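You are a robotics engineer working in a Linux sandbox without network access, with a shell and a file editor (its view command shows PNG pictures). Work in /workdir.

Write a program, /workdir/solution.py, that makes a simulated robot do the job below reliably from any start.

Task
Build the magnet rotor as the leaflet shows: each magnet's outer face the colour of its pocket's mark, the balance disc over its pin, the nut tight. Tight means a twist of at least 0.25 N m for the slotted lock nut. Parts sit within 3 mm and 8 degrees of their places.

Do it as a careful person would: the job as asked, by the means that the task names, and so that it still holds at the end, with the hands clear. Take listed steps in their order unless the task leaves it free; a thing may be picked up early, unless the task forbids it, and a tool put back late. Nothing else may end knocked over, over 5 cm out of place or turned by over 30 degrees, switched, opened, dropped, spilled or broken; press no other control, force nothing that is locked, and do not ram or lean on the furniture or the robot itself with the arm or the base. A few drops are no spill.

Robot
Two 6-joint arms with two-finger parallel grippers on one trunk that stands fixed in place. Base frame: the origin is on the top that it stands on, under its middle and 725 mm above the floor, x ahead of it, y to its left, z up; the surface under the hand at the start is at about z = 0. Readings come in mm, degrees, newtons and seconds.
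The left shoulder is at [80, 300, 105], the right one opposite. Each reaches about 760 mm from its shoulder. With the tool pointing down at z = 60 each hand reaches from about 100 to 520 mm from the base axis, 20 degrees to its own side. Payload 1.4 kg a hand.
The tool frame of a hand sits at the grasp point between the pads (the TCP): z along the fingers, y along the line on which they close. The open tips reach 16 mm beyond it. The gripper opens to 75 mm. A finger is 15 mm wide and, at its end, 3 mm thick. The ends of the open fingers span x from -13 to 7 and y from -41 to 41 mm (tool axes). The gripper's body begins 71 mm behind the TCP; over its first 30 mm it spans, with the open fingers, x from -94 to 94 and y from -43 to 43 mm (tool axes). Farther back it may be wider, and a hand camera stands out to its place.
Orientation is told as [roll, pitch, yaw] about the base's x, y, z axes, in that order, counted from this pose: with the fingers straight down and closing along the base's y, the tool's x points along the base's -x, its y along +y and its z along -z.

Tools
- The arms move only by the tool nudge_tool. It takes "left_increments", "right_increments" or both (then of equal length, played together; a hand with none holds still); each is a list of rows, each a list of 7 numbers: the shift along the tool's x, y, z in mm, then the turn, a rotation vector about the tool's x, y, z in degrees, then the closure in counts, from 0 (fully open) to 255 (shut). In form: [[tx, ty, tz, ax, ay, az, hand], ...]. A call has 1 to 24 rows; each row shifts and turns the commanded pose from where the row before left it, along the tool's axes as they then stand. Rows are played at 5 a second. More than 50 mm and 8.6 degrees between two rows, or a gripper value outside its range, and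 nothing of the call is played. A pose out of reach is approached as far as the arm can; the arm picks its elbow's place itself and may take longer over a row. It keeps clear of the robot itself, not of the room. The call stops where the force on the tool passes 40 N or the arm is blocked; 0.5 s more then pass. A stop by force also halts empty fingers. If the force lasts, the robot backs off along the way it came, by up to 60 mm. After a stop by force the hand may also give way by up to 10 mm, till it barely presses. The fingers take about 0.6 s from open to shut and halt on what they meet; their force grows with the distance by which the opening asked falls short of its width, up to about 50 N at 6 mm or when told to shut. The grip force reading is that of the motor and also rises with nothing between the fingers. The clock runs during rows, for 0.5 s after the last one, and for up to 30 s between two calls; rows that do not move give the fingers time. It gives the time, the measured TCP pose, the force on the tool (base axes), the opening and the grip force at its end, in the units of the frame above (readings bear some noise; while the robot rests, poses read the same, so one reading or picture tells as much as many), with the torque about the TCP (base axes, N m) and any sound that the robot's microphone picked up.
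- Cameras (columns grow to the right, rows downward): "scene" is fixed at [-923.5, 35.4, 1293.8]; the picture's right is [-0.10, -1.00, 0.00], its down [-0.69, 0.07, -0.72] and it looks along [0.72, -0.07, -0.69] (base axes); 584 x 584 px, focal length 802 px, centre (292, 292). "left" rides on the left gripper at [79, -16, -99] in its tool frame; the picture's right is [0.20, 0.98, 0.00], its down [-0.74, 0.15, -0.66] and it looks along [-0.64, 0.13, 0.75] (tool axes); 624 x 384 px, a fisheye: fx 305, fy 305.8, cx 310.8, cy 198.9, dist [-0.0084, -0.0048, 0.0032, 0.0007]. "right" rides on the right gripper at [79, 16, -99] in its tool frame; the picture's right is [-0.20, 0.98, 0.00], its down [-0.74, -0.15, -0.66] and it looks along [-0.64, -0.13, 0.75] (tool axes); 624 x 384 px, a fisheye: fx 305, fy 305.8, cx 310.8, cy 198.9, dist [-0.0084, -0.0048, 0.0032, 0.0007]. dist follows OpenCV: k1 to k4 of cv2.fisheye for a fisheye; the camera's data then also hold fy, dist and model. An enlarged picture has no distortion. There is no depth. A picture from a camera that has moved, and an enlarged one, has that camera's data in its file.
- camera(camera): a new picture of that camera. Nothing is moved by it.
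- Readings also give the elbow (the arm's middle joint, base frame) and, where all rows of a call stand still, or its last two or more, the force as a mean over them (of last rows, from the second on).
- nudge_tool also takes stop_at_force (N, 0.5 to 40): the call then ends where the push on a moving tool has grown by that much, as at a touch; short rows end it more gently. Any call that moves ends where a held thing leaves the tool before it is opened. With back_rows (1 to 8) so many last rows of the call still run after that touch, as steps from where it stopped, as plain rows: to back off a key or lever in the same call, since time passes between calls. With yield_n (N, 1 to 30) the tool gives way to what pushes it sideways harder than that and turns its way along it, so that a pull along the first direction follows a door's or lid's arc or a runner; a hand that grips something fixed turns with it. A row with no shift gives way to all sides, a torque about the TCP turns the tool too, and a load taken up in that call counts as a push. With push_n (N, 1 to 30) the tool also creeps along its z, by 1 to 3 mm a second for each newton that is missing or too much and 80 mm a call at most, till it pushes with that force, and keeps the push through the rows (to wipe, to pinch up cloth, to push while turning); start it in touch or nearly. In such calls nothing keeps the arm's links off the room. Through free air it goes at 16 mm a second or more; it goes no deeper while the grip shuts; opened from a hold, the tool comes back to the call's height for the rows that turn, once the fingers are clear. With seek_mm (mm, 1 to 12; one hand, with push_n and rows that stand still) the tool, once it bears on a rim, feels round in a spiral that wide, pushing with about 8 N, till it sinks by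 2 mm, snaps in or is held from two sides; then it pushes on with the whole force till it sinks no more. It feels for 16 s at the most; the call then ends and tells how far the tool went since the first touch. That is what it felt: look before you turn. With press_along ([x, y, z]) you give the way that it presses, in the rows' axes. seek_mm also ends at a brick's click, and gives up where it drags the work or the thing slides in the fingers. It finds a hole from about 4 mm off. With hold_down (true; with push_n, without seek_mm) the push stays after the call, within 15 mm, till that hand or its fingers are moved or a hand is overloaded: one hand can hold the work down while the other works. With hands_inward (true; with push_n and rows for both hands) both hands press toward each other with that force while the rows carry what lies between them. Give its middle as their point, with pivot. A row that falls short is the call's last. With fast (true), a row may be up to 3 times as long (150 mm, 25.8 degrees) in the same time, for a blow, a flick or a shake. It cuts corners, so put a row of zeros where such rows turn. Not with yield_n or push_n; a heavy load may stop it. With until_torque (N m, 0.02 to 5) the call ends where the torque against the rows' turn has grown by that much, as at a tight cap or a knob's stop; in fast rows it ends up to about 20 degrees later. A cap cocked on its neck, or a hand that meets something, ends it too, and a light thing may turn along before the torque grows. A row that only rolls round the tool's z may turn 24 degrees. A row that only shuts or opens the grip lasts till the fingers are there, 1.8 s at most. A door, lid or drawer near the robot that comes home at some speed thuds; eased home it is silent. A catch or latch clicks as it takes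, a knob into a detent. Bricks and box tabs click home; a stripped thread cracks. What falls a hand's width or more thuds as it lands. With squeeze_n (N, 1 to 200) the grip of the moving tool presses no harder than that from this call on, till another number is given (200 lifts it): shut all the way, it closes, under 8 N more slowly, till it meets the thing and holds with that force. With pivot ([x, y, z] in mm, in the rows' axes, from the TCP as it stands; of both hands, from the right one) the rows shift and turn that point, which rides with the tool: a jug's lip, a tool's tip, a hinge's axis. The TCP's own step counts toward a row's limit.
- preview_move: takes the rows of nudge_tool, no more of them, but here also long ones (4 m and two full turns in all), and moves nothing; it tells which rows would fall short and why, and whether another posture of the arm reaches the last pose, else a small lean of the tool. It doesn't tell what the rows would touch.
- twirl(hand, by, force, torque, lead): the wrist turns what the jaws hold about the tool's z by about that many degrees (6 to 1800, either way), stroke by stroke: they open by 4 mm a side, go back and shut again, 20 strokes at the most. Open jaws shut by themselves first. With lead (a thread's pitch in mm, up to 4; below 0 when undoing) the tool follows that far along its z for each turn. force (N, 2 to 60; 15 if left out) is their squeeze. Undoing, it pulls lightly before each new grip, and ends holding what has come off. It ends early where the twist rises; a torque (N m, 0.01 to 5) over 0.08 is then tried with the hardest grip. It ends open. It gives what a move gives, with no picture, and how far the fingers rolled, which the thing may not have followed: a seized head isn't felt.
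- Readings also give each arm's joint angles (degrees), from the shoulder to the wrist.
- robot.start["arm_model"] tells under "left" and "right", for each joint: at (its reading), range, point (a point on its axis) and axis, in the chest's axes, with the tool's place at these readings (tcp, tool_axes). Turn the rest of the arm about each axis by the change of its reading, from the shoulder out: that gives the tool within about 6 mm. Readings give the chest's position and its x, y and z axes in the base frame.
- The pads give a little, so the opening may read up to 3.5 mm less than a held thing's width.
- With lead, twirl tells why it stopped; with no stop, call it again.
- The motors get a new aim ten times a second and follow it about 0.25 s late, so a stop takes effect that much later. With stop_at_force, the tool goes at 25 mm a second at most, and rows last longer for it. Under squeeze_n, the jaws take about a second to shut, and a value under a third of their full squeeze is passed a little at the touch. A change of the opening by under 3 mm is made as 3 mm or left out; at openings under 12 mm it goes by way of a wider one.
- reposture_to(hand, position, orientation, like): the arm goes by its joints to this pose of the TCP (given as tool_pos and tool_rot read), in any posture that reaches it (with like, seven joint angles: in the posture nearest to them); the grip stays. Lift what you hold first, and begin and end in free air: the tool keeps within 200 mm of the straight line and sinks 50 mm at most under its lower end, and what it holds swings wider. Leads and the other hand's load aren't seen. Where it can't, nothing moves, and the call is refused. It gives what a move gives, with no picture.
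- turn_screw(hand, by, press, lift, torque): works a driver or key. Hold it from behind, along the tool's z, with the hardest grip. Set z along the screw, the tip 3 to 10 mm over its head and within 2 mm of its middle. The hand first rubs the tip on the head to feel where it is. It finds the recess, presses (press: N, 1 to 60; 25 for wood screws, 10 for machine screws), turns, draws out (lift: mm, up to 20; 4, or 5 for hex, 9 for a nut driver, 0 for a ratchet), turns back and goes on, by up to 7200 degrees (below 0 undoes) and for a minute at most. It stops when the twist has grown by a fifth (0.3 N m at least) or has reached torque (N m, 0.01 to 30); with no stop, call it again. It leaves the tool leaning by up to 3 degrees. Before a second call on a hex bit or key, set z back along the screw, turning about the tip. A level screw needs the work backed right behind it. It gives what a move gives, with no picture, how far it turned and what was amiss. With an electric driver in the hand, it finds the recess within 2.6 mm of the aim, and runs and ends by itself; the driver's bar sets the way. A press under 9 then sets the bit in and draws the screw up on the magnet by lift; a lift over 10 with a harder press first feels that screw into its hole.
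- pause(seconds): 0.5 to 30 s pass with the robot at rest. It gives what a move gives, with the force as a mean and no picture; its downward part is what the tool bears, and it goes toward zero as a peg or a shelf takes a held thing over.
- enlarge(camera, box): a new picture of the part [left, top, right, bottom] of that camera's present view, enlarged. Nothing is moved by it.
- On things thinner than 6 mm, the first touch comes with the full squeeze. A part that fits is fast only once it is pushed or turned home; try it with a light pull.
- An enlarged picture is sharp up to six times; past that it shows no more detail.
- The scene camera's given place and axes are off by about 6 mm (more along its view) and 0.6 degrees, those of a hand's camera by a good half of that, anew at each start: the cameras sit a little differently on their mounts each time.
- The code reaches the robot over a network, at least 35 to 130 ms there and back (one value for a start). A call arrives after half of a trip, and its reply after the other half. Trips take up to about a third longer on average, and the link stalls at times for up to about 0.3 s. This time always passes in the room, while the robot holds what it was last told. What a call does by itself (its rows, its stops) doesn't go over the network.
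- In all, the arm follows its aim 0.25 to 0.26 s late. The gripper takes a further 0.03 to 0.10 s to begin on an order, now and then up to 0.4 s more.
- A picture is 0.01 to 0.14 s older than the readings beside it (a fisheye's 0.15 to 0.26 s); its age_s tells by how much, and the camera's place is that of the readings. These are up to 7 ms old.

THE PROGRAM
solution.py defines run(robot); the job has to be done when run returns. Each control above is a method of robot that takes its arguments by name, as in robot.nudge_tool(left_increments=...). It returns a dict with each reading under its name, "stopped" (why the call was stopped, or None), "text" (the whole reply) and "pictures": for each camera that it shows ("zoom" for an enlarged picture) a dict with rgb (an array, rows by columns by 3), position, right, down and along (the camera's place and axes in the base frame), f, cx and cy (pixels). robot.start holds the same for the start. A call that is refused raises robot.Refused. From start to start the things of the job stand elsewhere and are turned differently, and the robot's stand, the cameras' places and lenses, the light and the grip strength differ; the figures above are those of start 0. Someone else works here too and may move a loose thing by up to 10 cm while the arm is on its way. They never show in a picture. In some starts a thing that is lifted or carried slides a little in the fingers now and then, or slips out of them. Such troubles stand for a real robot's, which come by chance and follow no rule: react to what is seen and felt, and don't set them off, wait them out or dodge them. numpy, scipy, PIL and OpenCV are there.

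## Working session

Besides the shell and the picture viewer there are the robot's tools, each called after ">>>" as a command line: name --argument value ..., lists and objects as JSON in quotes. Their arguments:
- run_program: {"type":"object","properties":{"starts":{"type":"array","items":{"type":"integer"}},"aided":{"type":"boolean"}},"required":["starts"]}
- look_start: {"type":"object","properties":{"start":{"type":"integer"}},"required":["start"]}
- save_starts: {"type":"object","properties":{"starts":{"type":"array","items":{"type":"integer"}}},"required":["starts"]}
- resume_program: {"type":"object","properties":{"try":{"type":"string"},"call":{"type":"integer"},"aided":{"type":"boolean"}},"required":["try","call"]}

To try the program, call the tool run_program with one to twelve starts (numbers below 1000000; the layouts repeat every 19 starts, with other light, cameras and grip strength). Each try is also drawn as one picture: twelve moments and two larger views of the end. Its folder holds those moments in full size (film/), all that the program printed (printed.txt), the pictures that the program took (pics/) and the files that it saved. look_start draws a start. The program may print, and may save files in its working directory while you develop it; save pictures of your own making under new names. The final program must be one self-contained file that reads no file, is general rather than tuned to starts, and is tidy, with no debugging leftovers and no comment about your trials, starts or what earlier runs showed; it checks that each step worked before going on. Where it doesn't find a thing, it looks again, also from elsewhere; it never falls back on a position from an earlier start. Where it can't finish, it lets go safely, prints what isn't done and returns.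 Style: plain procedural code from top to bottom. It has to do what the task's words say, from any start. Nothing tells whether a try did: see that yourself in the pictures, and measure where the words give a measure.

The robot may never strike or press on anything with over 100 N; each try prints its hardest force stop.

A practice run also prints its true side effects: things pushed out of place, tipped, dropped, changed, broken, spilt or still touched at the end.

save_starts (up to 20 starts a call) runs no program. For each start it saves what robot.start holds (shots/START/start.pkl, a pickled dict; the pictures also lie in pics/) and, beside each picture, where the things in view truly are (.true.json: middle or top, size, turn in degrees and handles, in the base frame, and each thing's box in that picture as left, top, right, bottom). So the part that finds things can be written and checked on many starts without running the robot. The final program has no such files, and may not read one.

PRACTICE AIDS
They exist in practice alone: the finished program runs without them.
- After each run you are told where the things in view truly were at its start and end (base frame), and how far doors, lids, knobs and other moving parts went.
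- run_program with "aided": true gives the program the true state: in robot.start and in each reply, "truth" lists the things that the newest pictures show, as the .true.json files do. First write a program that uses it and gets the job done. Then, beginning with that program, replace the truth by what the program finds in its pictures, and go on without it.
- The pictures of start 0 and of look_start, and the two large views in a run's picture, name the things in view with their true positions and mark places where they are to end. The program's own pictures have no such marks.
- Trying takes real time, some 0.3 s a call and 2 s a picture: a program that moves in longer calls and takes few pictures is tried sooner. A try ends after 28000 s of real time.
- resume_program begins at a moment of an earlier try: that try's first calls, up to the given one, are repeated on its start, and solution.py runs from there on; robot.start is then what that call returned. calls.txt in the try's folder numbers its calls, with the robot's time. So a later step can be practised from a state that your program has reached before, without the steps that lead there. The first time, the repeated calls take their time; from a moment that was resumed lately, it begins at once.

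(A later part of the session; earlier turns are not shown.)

```bash
cd /workdir && cat parts/p5_search.py
```

```text
# ---------------------------------------------------------------- searching

CELL = 4.0
BENCH = np.pad(grid(CELL, 420, 640) + [360, 0], ((0, 0), (0, 1))).reshape(211, 321, 3)


def bench_charts(view, height):
    """Two maps of a level plane, 1 for yes, -1 for no and 0 where unseen: unlike the bench; red or blue."""
    points = BENCH + height * UP
    uv = project(view, points)
    seen = inside(view, uv) & in_sight(points, view.pose[:3, 3], view.bodies, 2)
    red, green, blue = np.moveaxis(np.log(sample(cv2.blur(view.rgb, (2, 2)), uv) + 5), -1, 0)
    tint = np.dstack([(red - blue) / 2, green - (red + blue) / 2, green])
    greenish = seen & (tint[..., 1] > 0.09)
    if greenish.sum() < 500:
        return 0.0 * seen, 0.0 * seen
    warmer, greener, lighter = np.moveaxis(tint - np.median(tint[greenish], axis=0), -1, 0)
    unlike = np.maximum(np.hypot(warmer, greener) / 0.04 - 2.5, (-lighter - 0.65) / 0.15).clip(-1, 1)
    gaudy = np.float32(seen & (abs(warmer) > 0.17) & (greener < -0.2))
    gaudy = cv2.dilate(gaudy, cv2.getStructuringElement(cv2.MORPH_ELLIPSE, (7, 7)))
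    return seen * unlike, 2 * cv2.GaussianBlur(gaudy, (0, 0), 1) - 1


def likeness(chart, within, around):
    """For each place on a map, how far it says yes at the points within and no at the points around."""
    kernel = np.zeros((151, 151), np.float32)
    for points, sign in ((within, 1), (around, -1)):
        np.add.at(kernel, tuple(np.round(points[:, :2] / CELL).astype(int).T + 75), sign / len(points) / 2)
    return cv2.filter2D(np.float32(chart), -1, kernel, borderType=cv2.BORDER_CONSTANT)


def rings(*radii):
    return np.vstack([ring(radius, 0, 80) for radius in radii])


def likely_spots(view, kind):
    """The places on the bench that look most like a thing of this kind."""
    if kind is CORE:
        unlike, gaudy = bench_charts(view, CORE_TOP - 4)
        score = likeness(unlike, rings(25, 48), rings(70, 85)) + likeness(gaudy, rings(53), rings(20, 85)) - 1.1
    elif kind is HOLDER:
        unlike, gaudy = bench_charts(view, 25)
        score = likeness(unlike, rings(25, 50), rings(85, 95)) + likeness(gaudy, rings(40), rings(85)) - 1.1
    elif kind is DISC:
        score = likeness(bench_charts(view, 4)[0], rings(28, 42), rings(60, 66)) - 0.72
    else:
        score = likeness(bench_charts(view, 7)[0], rings(14), rings(32, 38)) - 0.75
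    spots = []
    while score.max() > 0 and len(spots) < 3:
        spots.append(BENCH[np.unravel_index(score.argmax(), score.shape)])
        say('spot', kind.name, spots[-1], score.max())
        score[norm(BENCH - spots[-1], axis=-1) < 60] = 0
    return spots


def slot_colours(view, T):
    return [painted(view, T @ flat(slot), 22) for slot in SLOTS]


def read_slots(cell, holder, T):
    """Note which slots of a holder, just seen at T, bear a magnet, and which way round."""
    say('slots', slot_colours(holder.view, T))
    for slot, colour in zip(SLOTS, slot_colours(holder.view, T)):
        known = [magnet for magnet in magnets_in(cell, holder) if apart(magnet.slot, slot) < 1]
        if colour is not None and abs(colour) > 0.6:
            magnet = known[0] if known else new_thing(BAR, holder=holder)
            magnet.slot = flat(slot, 180 * (colour < 0))
            magnet.pose = holder.pose @ magnet.slot
            cell.things += [] if known else [magnet]
        elif colour is not None and abs(colour) < 0.15 and known:
            cell.things.remove(known[0])


def identify(cell, arm, thing, spot):
    """Look closely whether a missing thing is at this spot, and take it in if so."""
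    kind = thing.kind
    guess = flat(spot + kind.level * UP)
    view = close_up(cell, arm, carry(guess, kind.hull), 12 + kind.radius / 3)
    if view is None:
        return False
    view = behind_core(cell, view)
    T, quality = locate(view, kind, kind.edges, guess, 12 + kind.radius / 4, np.arange(0, kind.period or 1, 6))
    if kind is HOLDER:
        fits = [(T, quality), locate(view, kind, kind.edges, T @ flat((0, 0, 0), 90), 8, [0])]
        colours = [norm([colour or 0 for colour in slot_colours(view, T)]) for T, _ in fits]
        T, quality = fits[np.argmax(colours)] if max(colours) > 0.8 else (T, 0)
    say('identify', kind.name, quality, T[:3, 3], T[2, 2])
    if quality < 0.62 or abs(T[2, 3] - kind.level) > 45 or T[2, 2] < 0.985:
        return False
    cell.missing.remove(thing)
    cell.things.append(thing)
    thing.view = view
    read_details(cell, thing, note(cell, arm, thing, T))
    return True


def read_details(cell, thing, T):
    """Read a holder's slots or the disc's hole. Returns the pose, for the disc with x towards the hole."""
    if thing.kind is HOLDER:
        read_slots(cell, thing, T)
    angle = hole_turn(thing.view, T) if thing.kind is DISC else None
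    if angle is not None:
        spin = flat((0, 0, 0), angle)
        thing.sighting.seen, thing.pose, T = thing.sighting.seen @ spin, thing.pose @ spin, T @ spin
    return T


def scan(cell, arm):
    """Take a wide picture and follow up whatever in it may be one of the missing things."""
    picture = cell.robot.camera(camera=arm.name)["pictures"][arm.name]
    for thing in list(cell.missing):
        for spot in likely_spots(hand_view(arm, picture), thing.kind):
            taken = any(apart(spot, other.pose) < other.kind.radius * 0.8
                        for other in cell.things if other.kind is not LEAFLET)
            if not taken and identify(cell, arm, thing, spot):
                break
    return picture


def lookouts(cell, arm, swings):
    """Joint readings high above the bench with the camera looking down."""
    inward = -np.sign(arm.foot[1])
    q = np.array([[inward * swing, *PARKED[1:4], 30 * side, -108 * side] for side in (1, -1) for swing in swings[::side]])
    return q[clearance(cell, arm, q, OPEN) > 30]


def place_leaflet(cell, shots):
    """Find the leaflet, which the arms must keep clear of, by its lower edge and its two ends."""
    chart = np.zeros(BENCH.shape[:2])
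    for arm, arm.reading, picture in shots:
        unlike = bench_charts(hand_view(arm, picture), 0)[0]
        chart += (unlike + unlike.clip(max=0)) / 2

    def patch(ys, near, far):
        return np.array([(side * x, y, 0) for y in ys for x in range(near, far, 4) for side in (-1, 1)])

    within = np.vstack([patch((-84, -70), 0, 200), patch(range(-88, -60, 2), 170, 200)])
    around = np.vstack([patch((-108, -122), 0, 200), patch(range(-104, -76, 2), 225, 255)])
    scores = np.array([likeness(chart.clip(-1, 1), within @ turn(2, yaw).T, around @ turn(2, yaw).T)
                       for yaw in range(0, 360, 3)])
    step, *place = np.unravel_index(scores.argmax(), scores.shape)
    cell.things.append(new_thing(LEAFLET, flat(BENCH[tuple(place)], 3 * step)))
    say('leaflet', BENCH[tuple(place)], 3 * step, scores.max())


def survey(cell):
    """Look over the whole bench with both hands."""
    shots = []
    for arm in cell.arms:
        for q in lookouts(cell, arm, (0, 35, 70)):
            travel(cell, arm, q)
            known = cell.core in cell.things
            picture = scan(cell, arm)
            shots.append((arm, arm.reading, picture))
            if known and in_view(arm, cell.core):
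                measure(cell, arm, cell.core, 45)
    readings = [arm.reading for arm in cell.arms]
    place_leaflet(cell, shots)
    cell.arms[0].reading, cell.arms[1].reading = readings


def in_view(arm, thing):
    T, points = tool(arm), carry(thing.pose, thing.kind.hull)
    camera = T @ arm.mount
    framed = inside(arm.lens, pixels(arm.lens, carry(inv(camera), points)))
    return np.mean(framed & in_sight(points, camera[:3, 3], [carry(T, body) for body in finger_bodies(arm.width)], 2)) > 0.9


def search(cell):
    """Look for the missing things: first where they were, then everywhere."""
    for thing in list(cell.missing):
        for arm in sorted(cell.arms, key=lambda arm: apart(arm.foot, thing.pose)) if thing.pose is not None else ():
            for q in viewpoints(cell, arm, thing, 200)[:3]:
                if thing in cell.missing:
                    travel(cell, arm, q)
                    scan(cell, arm)
    for swings in ((-25, 17, 52), (0, 35, 70)):
        for arm in cell.arms:
            for q in lookouts(cell, arm, swings):
                if cell.missing:
                    travel(cell, arm, q)
                    scan(cell, arm)
    if cell.missing:
        raise Trouble("not found: " + ", ".join(thing.kind.name for thing in cell.missing))
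```

```bash
cd /workdir && cat parts/p6_handling.py; cat dev.py build.py ed.py e5.py
```

```text
# ---------------------------------------------------------------- handling

def set_up(robot):
    missing = [new_thing(kind) for kind in (CORE, HOLDER, HOLDER, DISC, NUT)]
    cell = Record(robot=robot, arms=[], things=[], sightings=[], missing=missing, core=missing[0],
                  chance=np.random.default_rng(0), setbacks=0)
    for name, side in (("left", 1), ("right", -1)):
        cell.arms.append(Record(name=name, foot=np.array([60.0, 300.0 * side, 0.0]), errors=np.zeros(9), warmth=0.0,
                                sag=np.array([0, 0.2, -0.2, 0.05, 0, 0]), lag=np.zeros(6), opening=OPEN, load=None))
    listen(cell, robot.start)
    for arm in cell.arms:
        picture = robot.start["pictures"][arm.name]
        left, _, right = np.linalg.svd(np.column_stack([picture[axis] for axis in ("right", "down", "along")]))
        arm.mount = inv(arm.reading) @ frame(picture["position"], left @ right)
        arm.lens = view_of(picture, np.eye(4))
        arm.command = arm.reading
    return cell


def draw_in(cell, arm):
    """From the starting pose first back towards the arm's own foot, then up into the parked pose."""
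    T = tool(arm)
    inward = (arm.foot - T[:3, 3]) * [1, 1, 0]
    glide(cell, arm, shifted(T, 80 * inward / norm(inward) + 25 * UP), 25)
    swing(cell, arm, [TUCKED, PARKED], rest=2)


def grasp_of(kind, yaw, lean):
    """A way to grip a thing: the tool's pose in the thing's frame, and the width of the grip."""
    R = leaning(yaw, lean)
    if kind is BAR:
        pose = frame((MAGNET[2] - 7) * UP, R) @ frame((1, 0, -8))
        return Record(pose=pose, width=MAGNET[0] if yaw % 180 else MAGNET[1], lean=lean)
    pose = frame((0, 0, 0), R) @ frame((-0.75, 0, -10))
    floor = PLATE_TOP if kind is DISC else 0
    pose = raised(pose, floor + 2 - carry(pose, TIP_CORNERS)[:, 2].min())
    return Record(pose=pose, width=42.0 if kind is DISC else 38.0, lean=lean)


def grasps_of(kind):
    yaws = range(0, 360, 90 if kind is BAR else 10)
    return [grasp_of(kind, yaw, lean) for yaw in yaws for lean in range(-20, 51, 5)]


def ease(cell, grasps, T, rise, spare=None):
    """For each arm and each grasp, how easily a thing is gripped at T and lifted; zero if it can't be."""
    poses, widths = T @ np.array([grasp.pose for grasp in grasps]), np.array([grasp.width for grasp in grasps])
    room = np.zeros((2, len(grasps)))
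    for (side, arm), width in itertools.product(enumerate(cell.arms), set(widths)):
        room[side, widths == width] = comfort(cell, arm, poses[widths == width], width + 14, rise, spare)
    return np.where(room > 1, room.clip(max=15) + 16 - 0.3 * abs(np.array([grasp.lean for grasp in grasps])), 0)


def sight(cell, arm, thing):
    """The pose of a thing as seen from where the arm is; if it isn't there, it counts as missing."""
    base = thing.holder or thing
    T = measure(cell, arm, base)
    T = measure(cell, arm, base, 35) if T is None else T
    if T is None:
        mislay(cell, base, base.pose)
        raise Trouble(f"the {base.kind.name} is not where it was")
    T = read_details(cell, base, T)
    if thing not in cell.things:
        raise Trouble("the magnet is not in its slot")
    return T if base is thing else T @ thing.slot


def grip(cell, arm, thing, grasp, T):
    """Come down on a thing at T and shut the fingers on it."""
    goal = T @ grasp.pose
    float_to(cell, arm, raised(goal, 22))
    glide(cell, arm, goal, rest=1)
    settle(cell, arm, goal, 1.2)
    off = step_between(goal, tool(arm))
    say('grip', off)
    if norm(off[:3]) < 4:
        set_opening(cell, arm, 0)
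    say('width', arm.width)
    if not -3.5 < arm.width - grasp.width < 1.5:
        set_opening(cell, arm, grasp.width + 14)
        glide(cell, arm, raised(goal, HOVER))
        raise Trouble(f"the fingers did not close on the {thing.kind.name}")
    arm.load, arm.grasp, arm.bare_sag = thing, grasp, arm.sag.copy()
    thing.holder = thing.sighting = None
    arm.hold = arm.gripped = frame(-off[:3] * [0.5, 0, 0.7]) @ inv(grasp.pose)


def pick(cell, arm, thing, grasp):
    """Pick a thing up and lift it."""
    arm.opening = grasp.width + 14
    planned = thing.pose
    travel(cell, arm, joints_for(arm, raised(planned @ grasp.pose, HOVER)))
    T = sight(cell, arm, thing)
    if apart(T, planned) > 20 or angle_between(T[:3, 0], planned[:3, 0]) > 12:
        raise Trouble(f"the {thing.kind.name} lies otherwise than thought")
    grip(cell, arm, thing, grasp, T)
    float_to(cell, arm, raised(T @ grasp.pose, HOVER), 8)


def let_go(cell, arm, rise):
    """Take the pressure off, open the fingers and draw the hand up."""
    arm.sag = arm.bare_sag
    glide(cell, arm, tool(arm))
    arm.load.pose, arm.load = tool(arm) @ arm.hold, None
    set_opening(cell, arm, arm.grasp.width + 9)
    if rise:
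        glide(cell, arm, raised(tool(arm), rise), rest=2)


def put_down(cell, arm, T):
    """Set the load on the bench."""
    thing = arm.load
    travel(cell, arm, joints_for(arm, raised(T @ inv(arm.hold), 30)))
    measure_load(cell, arm, close_up(cell, arm, carry(tool(arm) @ arm.hold, thing.kind.hull), 10))
    glide(cell, arm, raised(T @ inv(arm.hold), 5), 8)
    glide(cell, arm, raised(T @ inv(arm.hold), -9), 2.5, rest=1)
    say('put down', step_between(T, tool(arm) @ arm.hold))
    let_go(cell, arm, HOVER)
    thing.pose = levelled(thing.pose, 0)


def sight_core(cell, arm):
    core = measure(cell, arm, cell.core)
    core = measure(cell, arm, cell.core, 30) if core is None else core
    if core is None:
        raise Trouble("the core is out of sight")
    return core


def load_offset(arm, T):
    return step_between(T, tool(arm) @ arm.hold)


def line_up(cell, arm, place):
    """Bring the load by sight to a place in the core's frame. Returns the core's pose as last seen."""
    for _ in range(4):
        core = sight_core(cell, arm)
        off = load_offset(arm, core @ place)
        say('line up', off, step_between(arm.gripped, arm.hold), _seen(arm, place))
        if norm(off[:2]) < 0.7 and abs(off[2]) < 2.5 and norm(off[3:]) < 2:
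            break
        goal = core @ place @ inv(arm.hold)
        if norm(off[:3]) > 3:
            float_to(cell, arm, goal, 6)
        settle(cell, arm, goal, 0.5, arm.hold[:3, 3])
    return core


def enter(cell, arm, mouth, depth):
    """Lower the load through a mouth, given in the core's frame; where it lands on the rim, aim anew."""
    aim = np.zeros(3)
    for attempt in range(10):
        core = line_up(cell, arm, mouth @ frame(aim + 3.5 * UP))
        glide(cell, arm, core @ mouth @ frame(aim - depth * UP) @ inv(arm.hold), 3.5, rest=1)
        say('enter', attempt, aim, load_offset(arm, core @ mouth))
        if load_offset(arm, core @ mouth)[2] < -depth / 2:
            return core
        core = sight_core(cell, arm)
        off = load_offset(arm, core @ mouth)
        say('blocked', off, _seen(arm, mouth))
        if off[2] < -depth / 2:
            return core
        aim[:2] = (0.7 * aim[:2] - 0.6 * off[:2] + cell.chance.normal(0, 0.15 * attempt, 2)).clip(-2, 2)
        glide(cell, arm, raised(tool(arm), 4 - off[2]), 4, rest=1)
    raise Trouble(f"the {arm.load.kind.name} does not go in")


def pocket(index, height=0.0):
    """A magnet over a pocket, in the core's frame, with the colour of the mark outwards; even pockets are red."""
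    return flat((0, 0, 0), 45 * index) @ flat((POCKET_RADIUS, 0, height), 180 * (index % 2))


def find_pin(cell):
    """Look at the core from several sides. Returns the direction of its pin, which is that of a red pocket."""
    arm = min(cell.arms, key=lambda arm: apart(arm.foot, cell.core.pose))
    shares = {angle: [] for angle in range(0, 360, 90)}
    for count, q in enumerate(viewpoints(cell, arm, cell.core)):
        travel(cell, arm, q)
        core = measure(cell, arm, cell.core, 25)
        for angle in shares if core is not None else ():
            T, view = core @ flat((0, 0, 0), angle), cell.core.view
            edges = placed(unhidden(visible_edges(view, pin_edges, T), carry(inv(T), view.pose[:3, 3]),
                                    [drum(12, 0, SHAFT_TOP)], 1), T)
            if len(edges) > 12:
                shares[angle].append(find_edges(view, edges, 0.7 * scale_at(view, T[:3, 3]))[2].mean())
        means = {angle: np.mean(share or [0]) for angle, share in shares.items()}
        say('pin', shares)
        second, best = sorted(means.values())[2:]
        if count >= 2 and best > second + 0.25:
            break
    return max(means, key=means.get)


def best_stroke(cell, thing, heights):
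    """The arm, the lean and the range of the hand's yaw for turning a thing on the shaft as far as can be."""
    yaws, best = np.arange(0, 720, 5), (0, None)
    for arm, lean in itertools.product(cell.arms, range(0, 41, 5)):
        grasp = grasp_of(thing.kind, 0, lean)
        poses = cell.core.pose @ frame(heights[0] * UP, turn(2, yaws)) @ grasp.pose
        fit = comfort(cell, arm, poses, grasp.width + 14, heights[1] - heights[0], thing) > 6
        ends = np.flatnonzero(np.diff(np.r_[0, fit, 0])).reshape(-1, 2)
        for first, beyond in ends:
            score = min(yaws[beyond - 1] - yaws[first], 200) - lean
            if score > best[0]:
                best = score, Record(arm=arm, lean=lean, low=yaws[first], high=yaws[beyond - 1])
    if best[1] is None:
        raise Trouble(f"no arm can turn the {thing.kind.name}")
    return best[1]


def sweep(cell, arm, axis, grasp, degrees, sink=0.0, pace=8.0, **options):
    """Take the hand round an upright axis, from this grasp of a thing at the axis' origin."""
    shares = np.linspace(0, 1, 2 + int(abs(degrees) / 7.5))[1:]
    corners = [joints_for(arm, axis @ flat(-share * sink * UP, share * degrees) @ grasp.pose) for share in shares]
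    return swing(cell, arm, corners, 30.0, pace, **options)


# ================================================================ DEV
import pickle as _pk, time as _time
np.set_printoptions(precision=1, suppress=True, linewidth=200)
_D = Record(n=0, log=[], t=0, truth={}, lines=[], calls=0, fits=[], moves=[])
def say(*a):
    _D.lines.append(f'[{_D.calls} {_D.t:.0f}] ' + ' '.join(f'{x:.2f}' if isinstance(x, (float, np.floating)) else str(x) for x in a))
class _Robot:
    def __init__(s, r): s.r = r; s.start = r.start; s.Refused = r.Refused; s._t(r.start)
    def _t(s, rep):
        if 'truth' in rep: _D.truth = rep['truth']
    def __getattr__(s, name):
        def call(**kw):
            rep = getattr(s.r, name)(**kw); _D.calls += 1; s._t(rep)
            _D.t = rep.get('time', _D.t)
            _D.log.append((_D.calls, name, kw, {k: v for k, v in rep.items() if k not in ('pictures', 'truth')}))
            known = ('time', 'left_', 'right_', 'chest', 'left joints', 'right joints')
            odd = [l for l in rep['text'].split('\n') if not l.startswith(known)]
            if name not in ('enlarge', 'camera') and (odd or rep['stopped']): say('!!', name, rep['stopped'], odd)
            return rep
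        return call
_NAMES = {'lock nut': 'slotted lock nut', 'magnet': 'rotor magnet'}
def _true(name, near=None):
    T = [t for t in _D.truth if t['name'] == _NAMES.get(name, name)]
    if near is not None: T = sorted(T, key=lambda t: norm(np.array(t['centre']) - near))[:1]
    return [(t['centre'], t['yaw'], t['tilt'], t.get('foot_top_z')) for t in T]
def _seen(arm, place): return _true(arm.load.kind.name, (tool(arm) @ arm.hold)[:3, 3])
_fit = fit_edges
def fit_edges(view, model, guess, spread, *a):
    T, q = _fit(view, model, guess, spread, *a)
    im = np.ascontiguousarray(np.uint8(view.rgb[:, :, ::-1].clip(0, 255))); E = placed(visible_edges(view, model, T), T)
    if len(E) > 2:
        sc = scale_at(view, T[:3, 3]); seen, across, found = find_edges(view, E, .8 * sc); uv = project(view, E[:, :3])
        for p, g in zip(uv, found & (norm(seen - uv, axis=1) < max(.5 * sc, 1))):
            cv2.circle(im, (int(round(p[0])), int(round(p[1]))), 1, (0, 255, 0) if g else (255, 0, 255), -1)
    _D.n += 1
    cv2.putText(im, f'{_D.n} c{_D.calls} q{q:.2f}', (5, 22), 0, .7, (0, 255, 255), 2)
    cv2.imwrite(f'fit{_D.n:03d}.jpg', im)
    say('fit', _D.n, f'q {q:.2f}', 'n', len(E), step_between(guess, T))
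    _D.fits.append(dict(n=_D.n, call=_D.calls, pose=view.pose, f=view.f, centre=view.centre, bodies=view.bodies, warmth=getattr(view, 'warmth', 0), guess=guess, T=T, q=q))
    return T, q
_play = play
def play(cell, arm, path, rest=0, **o):
    q0, r0 = joints(arm, arm.command), joints(arm, arm.reading)
    ok = _play(cell, arm, path, rest, **o)
    _D.moves.append((_D.calls, arm.name, q0, r0, np.reshape(path, (-1, 6)), joints(arm, arm.command), joints(arm, arm.reading), rest, arm.load and arm.load.kind.name))
    return ok
_KINDS = dict(CORE=CORE, HOLDER=HOLDER, BAR=BAR, DISC=DISC, NUT=NUT, LEAFLET=LEAFLET)
def _save(cell):
    def pack(o, memo):
        if isinstance(o, _Robot): return ('@', 'robot')
        if isinstance(o, Record):
            for k, v in _KINDS.items():
                if o is v: return ('@', k)
            if hasattr(o, 'features'): return None
            if id(o) not in memo:
                memo[id(o)] = d = {'@': 1}; d.update({k: pack(v, memo) for k, v in vars(o).items()})
            return memo[id(o)]
        if isinstance(o, list): return [pack(v, memo) for v in o]
        return o
    _pk.dump(pack(cell, {}), open(f'cell{_D.calls}.pkl', 'wb'))
def _load(blob, robot):
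    def un(o, memo):
        if isinstance(o, tuple) and len(o) == 2 and isinstance(o[0], str) and o[0] == '@': return robot if o[1] == 'robot' else _KINDS[o[1]]
        if isinstance(o, dict) and '@' in o:
            if id(o) not in memo:
                memo[id(o)] = r = Record(); vars(r).update({k: un(v, memo) for k, v in o.items() if k != '@'})
            return memo[id(o)]
        if isinstance(o, list): return [un(v, memo) for v in o]
        return o
    d = _pk.loads(blob); cell = un(d, {})
    for arm in cell.arms: arm.lens = view_of(robot.r.camera(camera=arm.name)['pictures'][arm.name], np.eye(4))
    return cell
_run = run
def run(robot):
    try: _run(_Robot(robot))
    finally:
        open('dev.txt', 'w').write('\n'.join(_D.lines) + '\n'); _pk.dump((_D.log, _D.fits, _D.moves), open('dev.pkl', 'wb'))
import glob,sys
"""build.py final | dev | <experiment.py>"""
mode=sys.argv[1]
src=''.join(open(f).read() for f in sorted(glob.glob('parts/p*.py')))
if mode=='final':
    src=''.join(l for l in src.splitlines(True) if not l.lstrip().startswith('say('))
else:
    if mode!='dev': src+='\n\n'+open(mode).read()
    src+=open('dev.py').read()
    import os
    if os.environ.get('CELL'): src+='_BLOB = '+repr(open(os.environ['CELL'],'rb').read())+'\n'
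compile(src,'solution.py','exec')
open(sys.argv[2] if len(sys.argv)>2 else 'solution.py','w').write(src);print(src.count('\n'),'lines')
def sub(f,a,b,n=1):
    f=f if '/' in f or f.endswith('.py') else [g for g in __import__('glob').glob('/workdir/parts/p*.py') if g.split('/')[-1].startswith(f)][0]
    s=open(f).read(); assert a in s,(f,a); open(f,'w').write(s.replace(a,b) if n==0 else s.replace(a,b,n))
def redef(f,name,new):
    """replace a top-level def by new text"""
    import re,glob
    f=[g for g in glob.glob('/workdir/parts/p*.py') if g.split('/')[-1].startswith(f)][0]
    s=open(f).read(); a=s.index('\ndef '+name+'(')+1
    m=re.search(r'\n\n\n(?=\S)',s[a:]); b=a+m.start()+1 if m else len(s)
    open(f,'w').write(s[:a]+new.strip('\n')+'\n'+s[b:] if new.strip() else s[:a-2]+s[b:])
def run(robot):
    cell = set_up(robot)
    for arm in cell.arms:
        draw_in(cell, arm); calibrate_camera(cell, arm)
    survey(cell); search(cell)
    pin = find_pin(cell); say('pin', pin + heading(cell.core.pose[:3, 0]))
    disc, nut = ([t for t in cell.things if t.kind is k][0] for k in (DISC, NUT))
    for thing, top in ((disc, 0), (nut, HUB_TOP)):
        G = grasps_of(thing.kind)
        for attempt in range(3):
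            a = ease(cell, G, thing.pose, HOVER, thing)
            best = (0,)
            for dy in (0, 10, -10, 20, -20, 40, -40, 60, -60, 90, -90, 120, -120, 150, -150, 180):
                b = np.minimum(a, ease(cell, G, cell.core.pose @ flat((0, 0, top), pin + dy), 62 - top, thing))
                b = b - abs(dy) * .03 * (b > 0) * (thing is disc)
                if b.max() > best[0]: best = (b.max(), dy, *np.unravel_index(b.argmax(), b.shape))
            s, dy, side, g = best; arm, g = cell.arms[side], G[g]; say('plan', best, g.lean, heading(disc.pose[:3, 0]))
            try: pick(cell, arm, thing, g); break
            except Trouble as e: say(e)
        place = flat((0, 0, 0), pin + dy)
        travel(cell, arm, joints_for(arm, cell.core.pose @ raised(place, SHAFT_TOP + 12) @ inv(arm.hold)))
        core = enter(cell, arm, raised(place, SHAFT_TOP), 12)
        for z in (20, 5, -5) if thing is disc else (36, 32, 28, 24):
            glide(cell, arm, core @ raised(place, z) @ inv(arm.hold), 3, rest=2)
            say('z', z, load_offset(arm, core @ place), _D.log[-1][3][arm.name + '_force'])
            c = measure(cell, arm, cell.core); say('   seen', None if c is None else load_offset(arm, c @ place), _true(thing.kind.name))
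        let_go(cell, arm, 30 if thing is nut else HOVER)
        thing.pose = levelled(thing.pose, thing.pose[2, 3])
        c = measure(cell, arm, cell.core); say('left', _true(thing.kind.name))
        _save(cell)
    h = _true('lock nut')[0][3][0] - CORE_TOP
    s = best_stroke(cell, nut, (HUB_TOP, THREAD_TOP + 5)); arm = s.arm; say('stroke', arm.name, s.lean, s.low, s.high, h)
    g = grasp_of(NUT, s.high, s.lean)
    travel(cell, arm, joints_for(arm, cell.core.pose @ frame((0, 0, h + 25)) @ g.pose))
    for k in range(4):
        core = sight_core(cell, arm); t = _true('lock nut'); say('nut', t); h = t[0][0][2] - 6.5 - CORE_TOP
        axis = core @ frame(h * UP)
        glide(cell, arm, axis @ g.pose, rest=1); settle(cell, arm, axis @ g.pose, 1.2)
        set_opening(cell, arm, 0); say('closed', arm.width, step_between(axis @ g.pose, tool(arm)), _D.log[-1][3][arm.name + '_moment'])
        ok = sweep(cell, arm, axis, g, s.low - s.high, 1.0, until_torque=.6)
        say('swept', ok, step_between(axis @ grasp_of(NUT, s.low, s.lean).pose, tool(arm)), _D.log[-1][3][arm.name + '_moment'], _D.log[-1][3][arm.name + '_force'])
        set_opening(cell, arm, 52)
        sweep(cell, arm, axis, grasp_of(NUT, s.low, s.lean), s.high - s.low, rest=2)
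    _save(cell)
    core = sight_core(cell, arm); say('nut', _true('lock nut'))
```

View /workdir/start0/pics/000_scene.png

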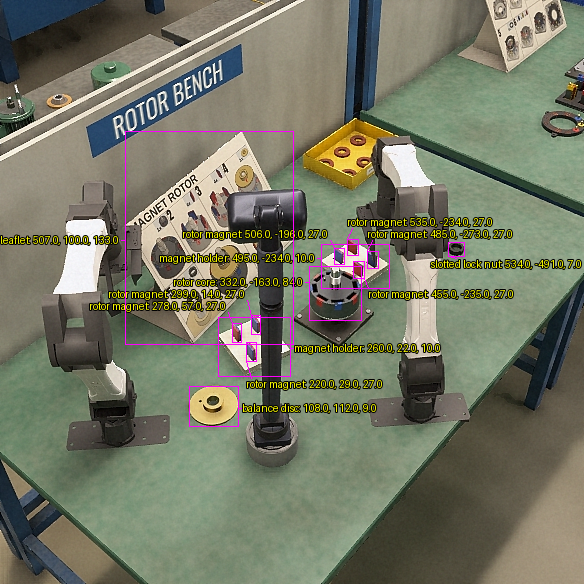

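```bash
cd /workdir && ls runs; ls runs/017_start1 | head -50; grep -vE '\] (spot|fit|identify|slots|pin) ' runs/017_start1/dev.txt | tail -30; cat runs/017_start1/calls.txt | tail -15
```

```text
002_start5
004_start0
005_start0
005_start14
005_start4
006_start6
007_start4
008_start103
008_start98
009_start100
009_start101
009_start102
009_start104
009_start105
009_start95
009_start96
009_start97
009_start99
010_start106
010_start107
010_start108
010_start109
010_start110
010_start111
010_start112
010_start113
011_start8
012_start8
013_start8
014_start201
014_start202
014_start203
015_start1
016_start1
017_start1
calls.txt
dev.pkl
dev.txt
film
film.png
fit001.jpg
fit002.jpg
fit003.jpg
fit004.jpg
fit005.jpg
fit006.jpg
fit007.jpg
fit008.jpg
fit009.jpg
fit010.jpg
fit011.jpg
fit012.jpg
fit013.jpg
fit014.jpg
fit015.jpg
fit016.jpg
fit017.jpg
pics
printed.txt
solution.py
[7 14] travel left [  -0.  -25.   75.   84.   30. -108.] [-1.1 -0.5  0.3 -0.3  1.1 -0.7] [ 0.   2.  -2.   0.5  0.   0. ]
[9 19] travel left [ -35.  -25.   75.   84.   30. -108.] [-1.1 -0.8 -0.2 -1.  -0.1 -1.9] [ 0.   2.  -2.   0.5  0.   0. ]
[12 26] travel left [ -70.  -25.   75.   84.   30. -108.] [-3.6 -0.9  0.2  0.6 -0.   0.8] [ 0.   2.  -2.   0.5  0.  -1.9]
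[18 39] travel left [-35. -25.  75.  84. -30. 108.] [-0.6 -0.4  0.1  0.3  0.2  2.6] [-4.6  2.  -2.   0.5  0.  -1.9]
[22 43] travel left [ -0. -25.  75.  84. -30. 108.] [ 0.3  0.1  0.3 -2.1  1.4  1.7] [-4.6  2.  -2.   0.5  0.   2.6]
[24 43] hole 0.17 0.01 227.00
[25 49] travel left [  0. -25.  75.  84.   0.   0.] [ 3.7 -1.1  0.3 -0.6 -0.2 -2.3] [-4.6  2.  -2.  -3.5  0.8  3.9]
[26 54] travel right [   0.  -25.   75.   84.   30. -108.] [-0.2 -0.5  0.3  0.4  0.5 -1.6] [ 0.   2.  -2.   0.5  0.   0. ]
[28 56] travel right [  35.  -25.   75.   84.   30. -108.] [ 4.7 -0.5  0.3 -0.6 -1.1 -1.3] [ 0.   2.  -2.   0.5  0.  -1. ]
[32 65] travel right [ 70. -25.  75.  84. -30. 108.] [-1.2 -0.8  0.1 -0.3 -0.7  1.2] [ 6.9  2.  -2.   0.5  0.  -1. ]
[35 69] travel right [ 35. -25.  75.  84. -30. 108.] [-4.5 -0.3 -0.3 -0.8 -0.   0.4] [ 6.9  2.  -2.   0.5  0.  -1. ]
[37 71] travel right [  0. -25.  75.  84. -30. 108.] [ 3.7 -0.1  0.5 -0.6 -0.7 -1.4] [ 0.5  2.  -2.   0.5  0.  -1. ]
[38 71] leaflet [512.   4.   0.] 309 1.00
[39 80] travel right [ 24.  -10.5  92.   73.9   3.5  15.2] [-0.7  1.1  0.1 -0.7  0.5 -0.7] [ 5.4  2.  -2.   0.5  0.  -1.5]
[41 84] travel right [ 45.4 -20.2 104.5  67.  -27.7 -38.8] [-0.9 -1.3  1.  -1.  -0.8 -1. ] [ 5.4  2.  -2.   0.5  0.  -1.5]
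[43 88] travel right [ 11.3 -40.6 124.3  50.7  18.   20.6] [-6.8 -1.3  1.3 -0.7  1.7  2.7] [ 5.4  2.  -2.   0.5  0.  -1.5]
[44 89] travel right [ 11.3 -40.6 124.3  50.7  18.   20.6] [ 1.4 -1.   1.1 -0.6 -0.1 -0.6] [-5.5  2.  -2.   0.5  2.6  3.5]
[45 89] plan (np.float64(28.0), 0, np.int64(1), np.int64(471)) 10 -134.26
[46 97] travel right [77.7 26.6 82.9 70.5  6.6 98.9] [ 3.8  1.   1.1 -0.9  0.2 -0.3] [-5.4  2.  -2.   0.5  2.6  3.5]
[47 97] hole 0.17 0.11 0.50
[48 99] float [-1.3 -1.   1.6 -0.1 -0.3 -0.5] [-1.2 -2.9  1.5 -0.  -2.7 -4.3] [0 1 1 1 1 0]
[50 101] grip [ 0.2  1.2  0.3 -0.2  0.   0.1]
[51 102] width 41.00
[52 105] float [ 2.7  3.4 12.  -2.1 -0.2  0.3] [  0.4 -17.2  -2.5  -1.7   1.9  -1.8] [0 1 1 1 0 0]
[53 106] float [-0.7 -2.7  5.6 -0.3 -0.9  0. ] [  0.4 -11.7   5.8   0.9  -8.   -1.2] [0 1 0 0 0 0]
[54 107] float [-0.5 -1.4 -1.9  0.6 -0.1 -0.3] [ 0.4  3.7 -1.1  3.5 -1.9 -1.9] [0 1 0 0 1 0]
[55 110] !! nudge_tool stopped in row 8 (right hand): the held thing left the tool; the commanded pose is now the measured one ['stopped in row 8 (right hand): the held thing left the tool; the commanded pose is now the measured one']
41 84.0 s nudge_tool
42 84.1 s enlarge
43 87.7 s nudge_tool
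44 89.3 s nudge_tool
45 89.4 s enlarge
46 96.7 s nudge_tool
47 96.7 s enlarge
48 98.6 s nudge_tool
49 100.0 s nudge_tool
50 101.0 s nudge_tool
51 102.4 s nudge_tool
52 104.8 s nudge_tool
53 106.2 s nudge_tool
54 107.4 s nudge_tool
55 109.7 s nudge_tool
```

```bash
cd /workdir && python build.py e5.py
```

```text
1461 lines
```

>>> run_program --starts '[8,0]' --aided true

```text
start 8: the program crashed; ended at 184 s after 102 calls; force stops 0; side effects: none; picture: runs/018_start8/film.png
truly, at the start (base frame, mm): rotor magnet middle [211.0, 19.0, 27.0], turned -49.0 degrees; rotor magnet middle [259.0, 60.0, 27.0], turned 131.0 degrees; rotor magnet middle [242.0, -18.0, 27.0], turned -49.0 degrees; rotor magnet middle [290.0, 24.0, 27.0], turned -49.0 degrees; rotor magnet middle [334.0, -329.0, 27.0], turned 125.0 degrees; rotor magnet middle [387.0, -292.0, 27.0], turned -55.0 degrees; rotor magnet middle [362.0, -368.0, 27.0], turned -55.0 degrees; rotor magnet middle [414.0, -332.0, 27.0], turned 125.0 degrees; balance disc middle [185.0, 200.0, 9.0], turned 144.0 degrees; slotted lock nut middle [588.0, -296.0, 7.0], turned -164.0 degrees; magnet holder middle [374.0, -330.0, 10.0], turned -55.0 degrees; rotor core middle [332.0, -163.0, 84.0], turned -45.0 degrees; leaflet middle [531.0, 121.0, 133.0], turned -41.0 degrees; magnet holder middle [250.0, 21.0, 10.0], turned -49.0 degrees
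truly, at the end (base frame, mm): rotor magnet middle [211.0, 19.0, 27.0], turned -49.0 degrees; rotor magnet middle [259.0, 60.0, 27.0], turned 131.0 degrees; rotor magnet middle [242.0, -18.0, 27.0], turned -49.0 degrees; rotor magnet middle [290.0, 24.0, 27.0], turned -49.0 degrees; rotor magnet middle [334.0, -329.0, 27.0], turned 125.0 degrees; rotor magnet middle [387.0, -292.0, 27.0], turned -55.0 degrees; rotor magnet middle [362.0, -368.0, 27.0], turned -55.0 degrees; rotor magnet middle [414.0, -332.0, 27.0], turned 125.0 degrees; balance disc middle [332.0, -163.0, 116.0], turned -26.0 degrees; slotted lock nut middle [511.0, -316.0, 7.0], turned -165.0 degrees; rotor core middle [332.0, -163.0, 84.0], turned -45.0 degrees; magnet holder middle [374.0, -330.0, 10.0], turned -55.0 degrees; magnet holder middle [250.0, 21.0, 10.0], turned -49.0 degrees; leaflet middle [531.0, 121.0, 133.0], turned -41.0 degrees
Traceback (most recent call last):
  File "solution.py", line 1459, in run
    try: _run(_Robot(robot))
         ~~~~^^^^^^^^^^^^^^^
  File "solution.py", line 1358, in run
    travel(cell, arm, joints_for(arm, cell.core.pose @ raised(place, SHAFT_TOP + 12) @ inv(arm.hold)))
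    ~~~~~~^^^^^^^^^^^^^^^^^^^^^^^^^^^^^^^^^^^^^^^^^^^^^^^^^^^^^^^^^^^^^^^^^^^^^^^^^^^^^^^^^^^^^^^^^^^^
  File "solution.py", line 412, in travel
    raise Trouble(f"the {arm.name} arm was stopped on its way")
<run_path>.Trouble: the right arm was stopped on its way

start 0: the program ran to its end; ended at 286 s after 150 calls; force stops 0; side effects: none; picture: runs/018_start0/film.png
truly, at the start (base frame, mm): rotor magnet middle [220.0, 29.0, 27.0], turned -63.0 degrees; rotor magnet middle [278.0, 57.0, 27.0], turned 117.0 degrees; rotor magnet middle [299.0, 14.0, 27.0], turned -63.0 degrees; rotor magnet middle [455.0, -235.0, 27.0], turned 128.0 degrees; rotor magnet middle [506.0, -196.0, 27.0], turned -52.0 degrees; rotor magnet middle [485.0, -273.0, 27.0], turned -52.0 degrees; rotor magnet middle [535.0, -234.0, 27.0], turned 128.0 degrees; balance disc middle [108.0, 112.0, 9.0], turned -24.0 degrees; slotted lock nut middle [534.0, -491.0, 7.0], turned 102.0 degrees; rotor core middle [332.0, -163.0, 84.0], turned -45.0 degrees; magnet holder middle [495.0, -234.0, 10.0], turned -52.0 degrees; leaflet middle [507.0, 100.0, 133.0], turned -37.0 degrees; magnet holder middle [260.0, 22.0, 10.0], turned -63.0 degrees
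truly, at the end (base frame, mm): rotor magnet middle [220.0, 29.0, 27.0], turned -63.0 degrees; rotor magnet middle [278.0, 57.0, 27.0], turned 117.0 degrees; rotor magnet middle [242.0, -14.0, 27.0], turned -63.0 degrees; rotor magnet middle [299.0, 14.0, 27.0], turned -63.0 degrees; rotor magnet middle [455.0, -235.0, 27.0], turned 128.0 degrees; rotor magnet middle [506.0, -196.0, 27.0], turned -52.0 degrees; rotor magnet middle [485.0, -273.0, 27.0], turned -52.0 degrees; rotor magnet middle [535.0, -234.0, 27.0], turned 128.0 degrees; balance disc middle [332.0, -163.0, 108.0], turned -46.0 degrees; slotted lock nut middle [332.0, -163.0, 126.0], turned 111.0 degrees; rotor core middle [332.0, -163.0, 84.0], turned -45.0 degrees; magnet holder middle [495.0, -234.0, 10.0], turned -52.0 degrees; magnet holder middle [260.0, 22.0, 10.0], turned -63.0 degrees; leaflet middle [507.0, 100.0, 133.0], turned -37.0 degrees
```

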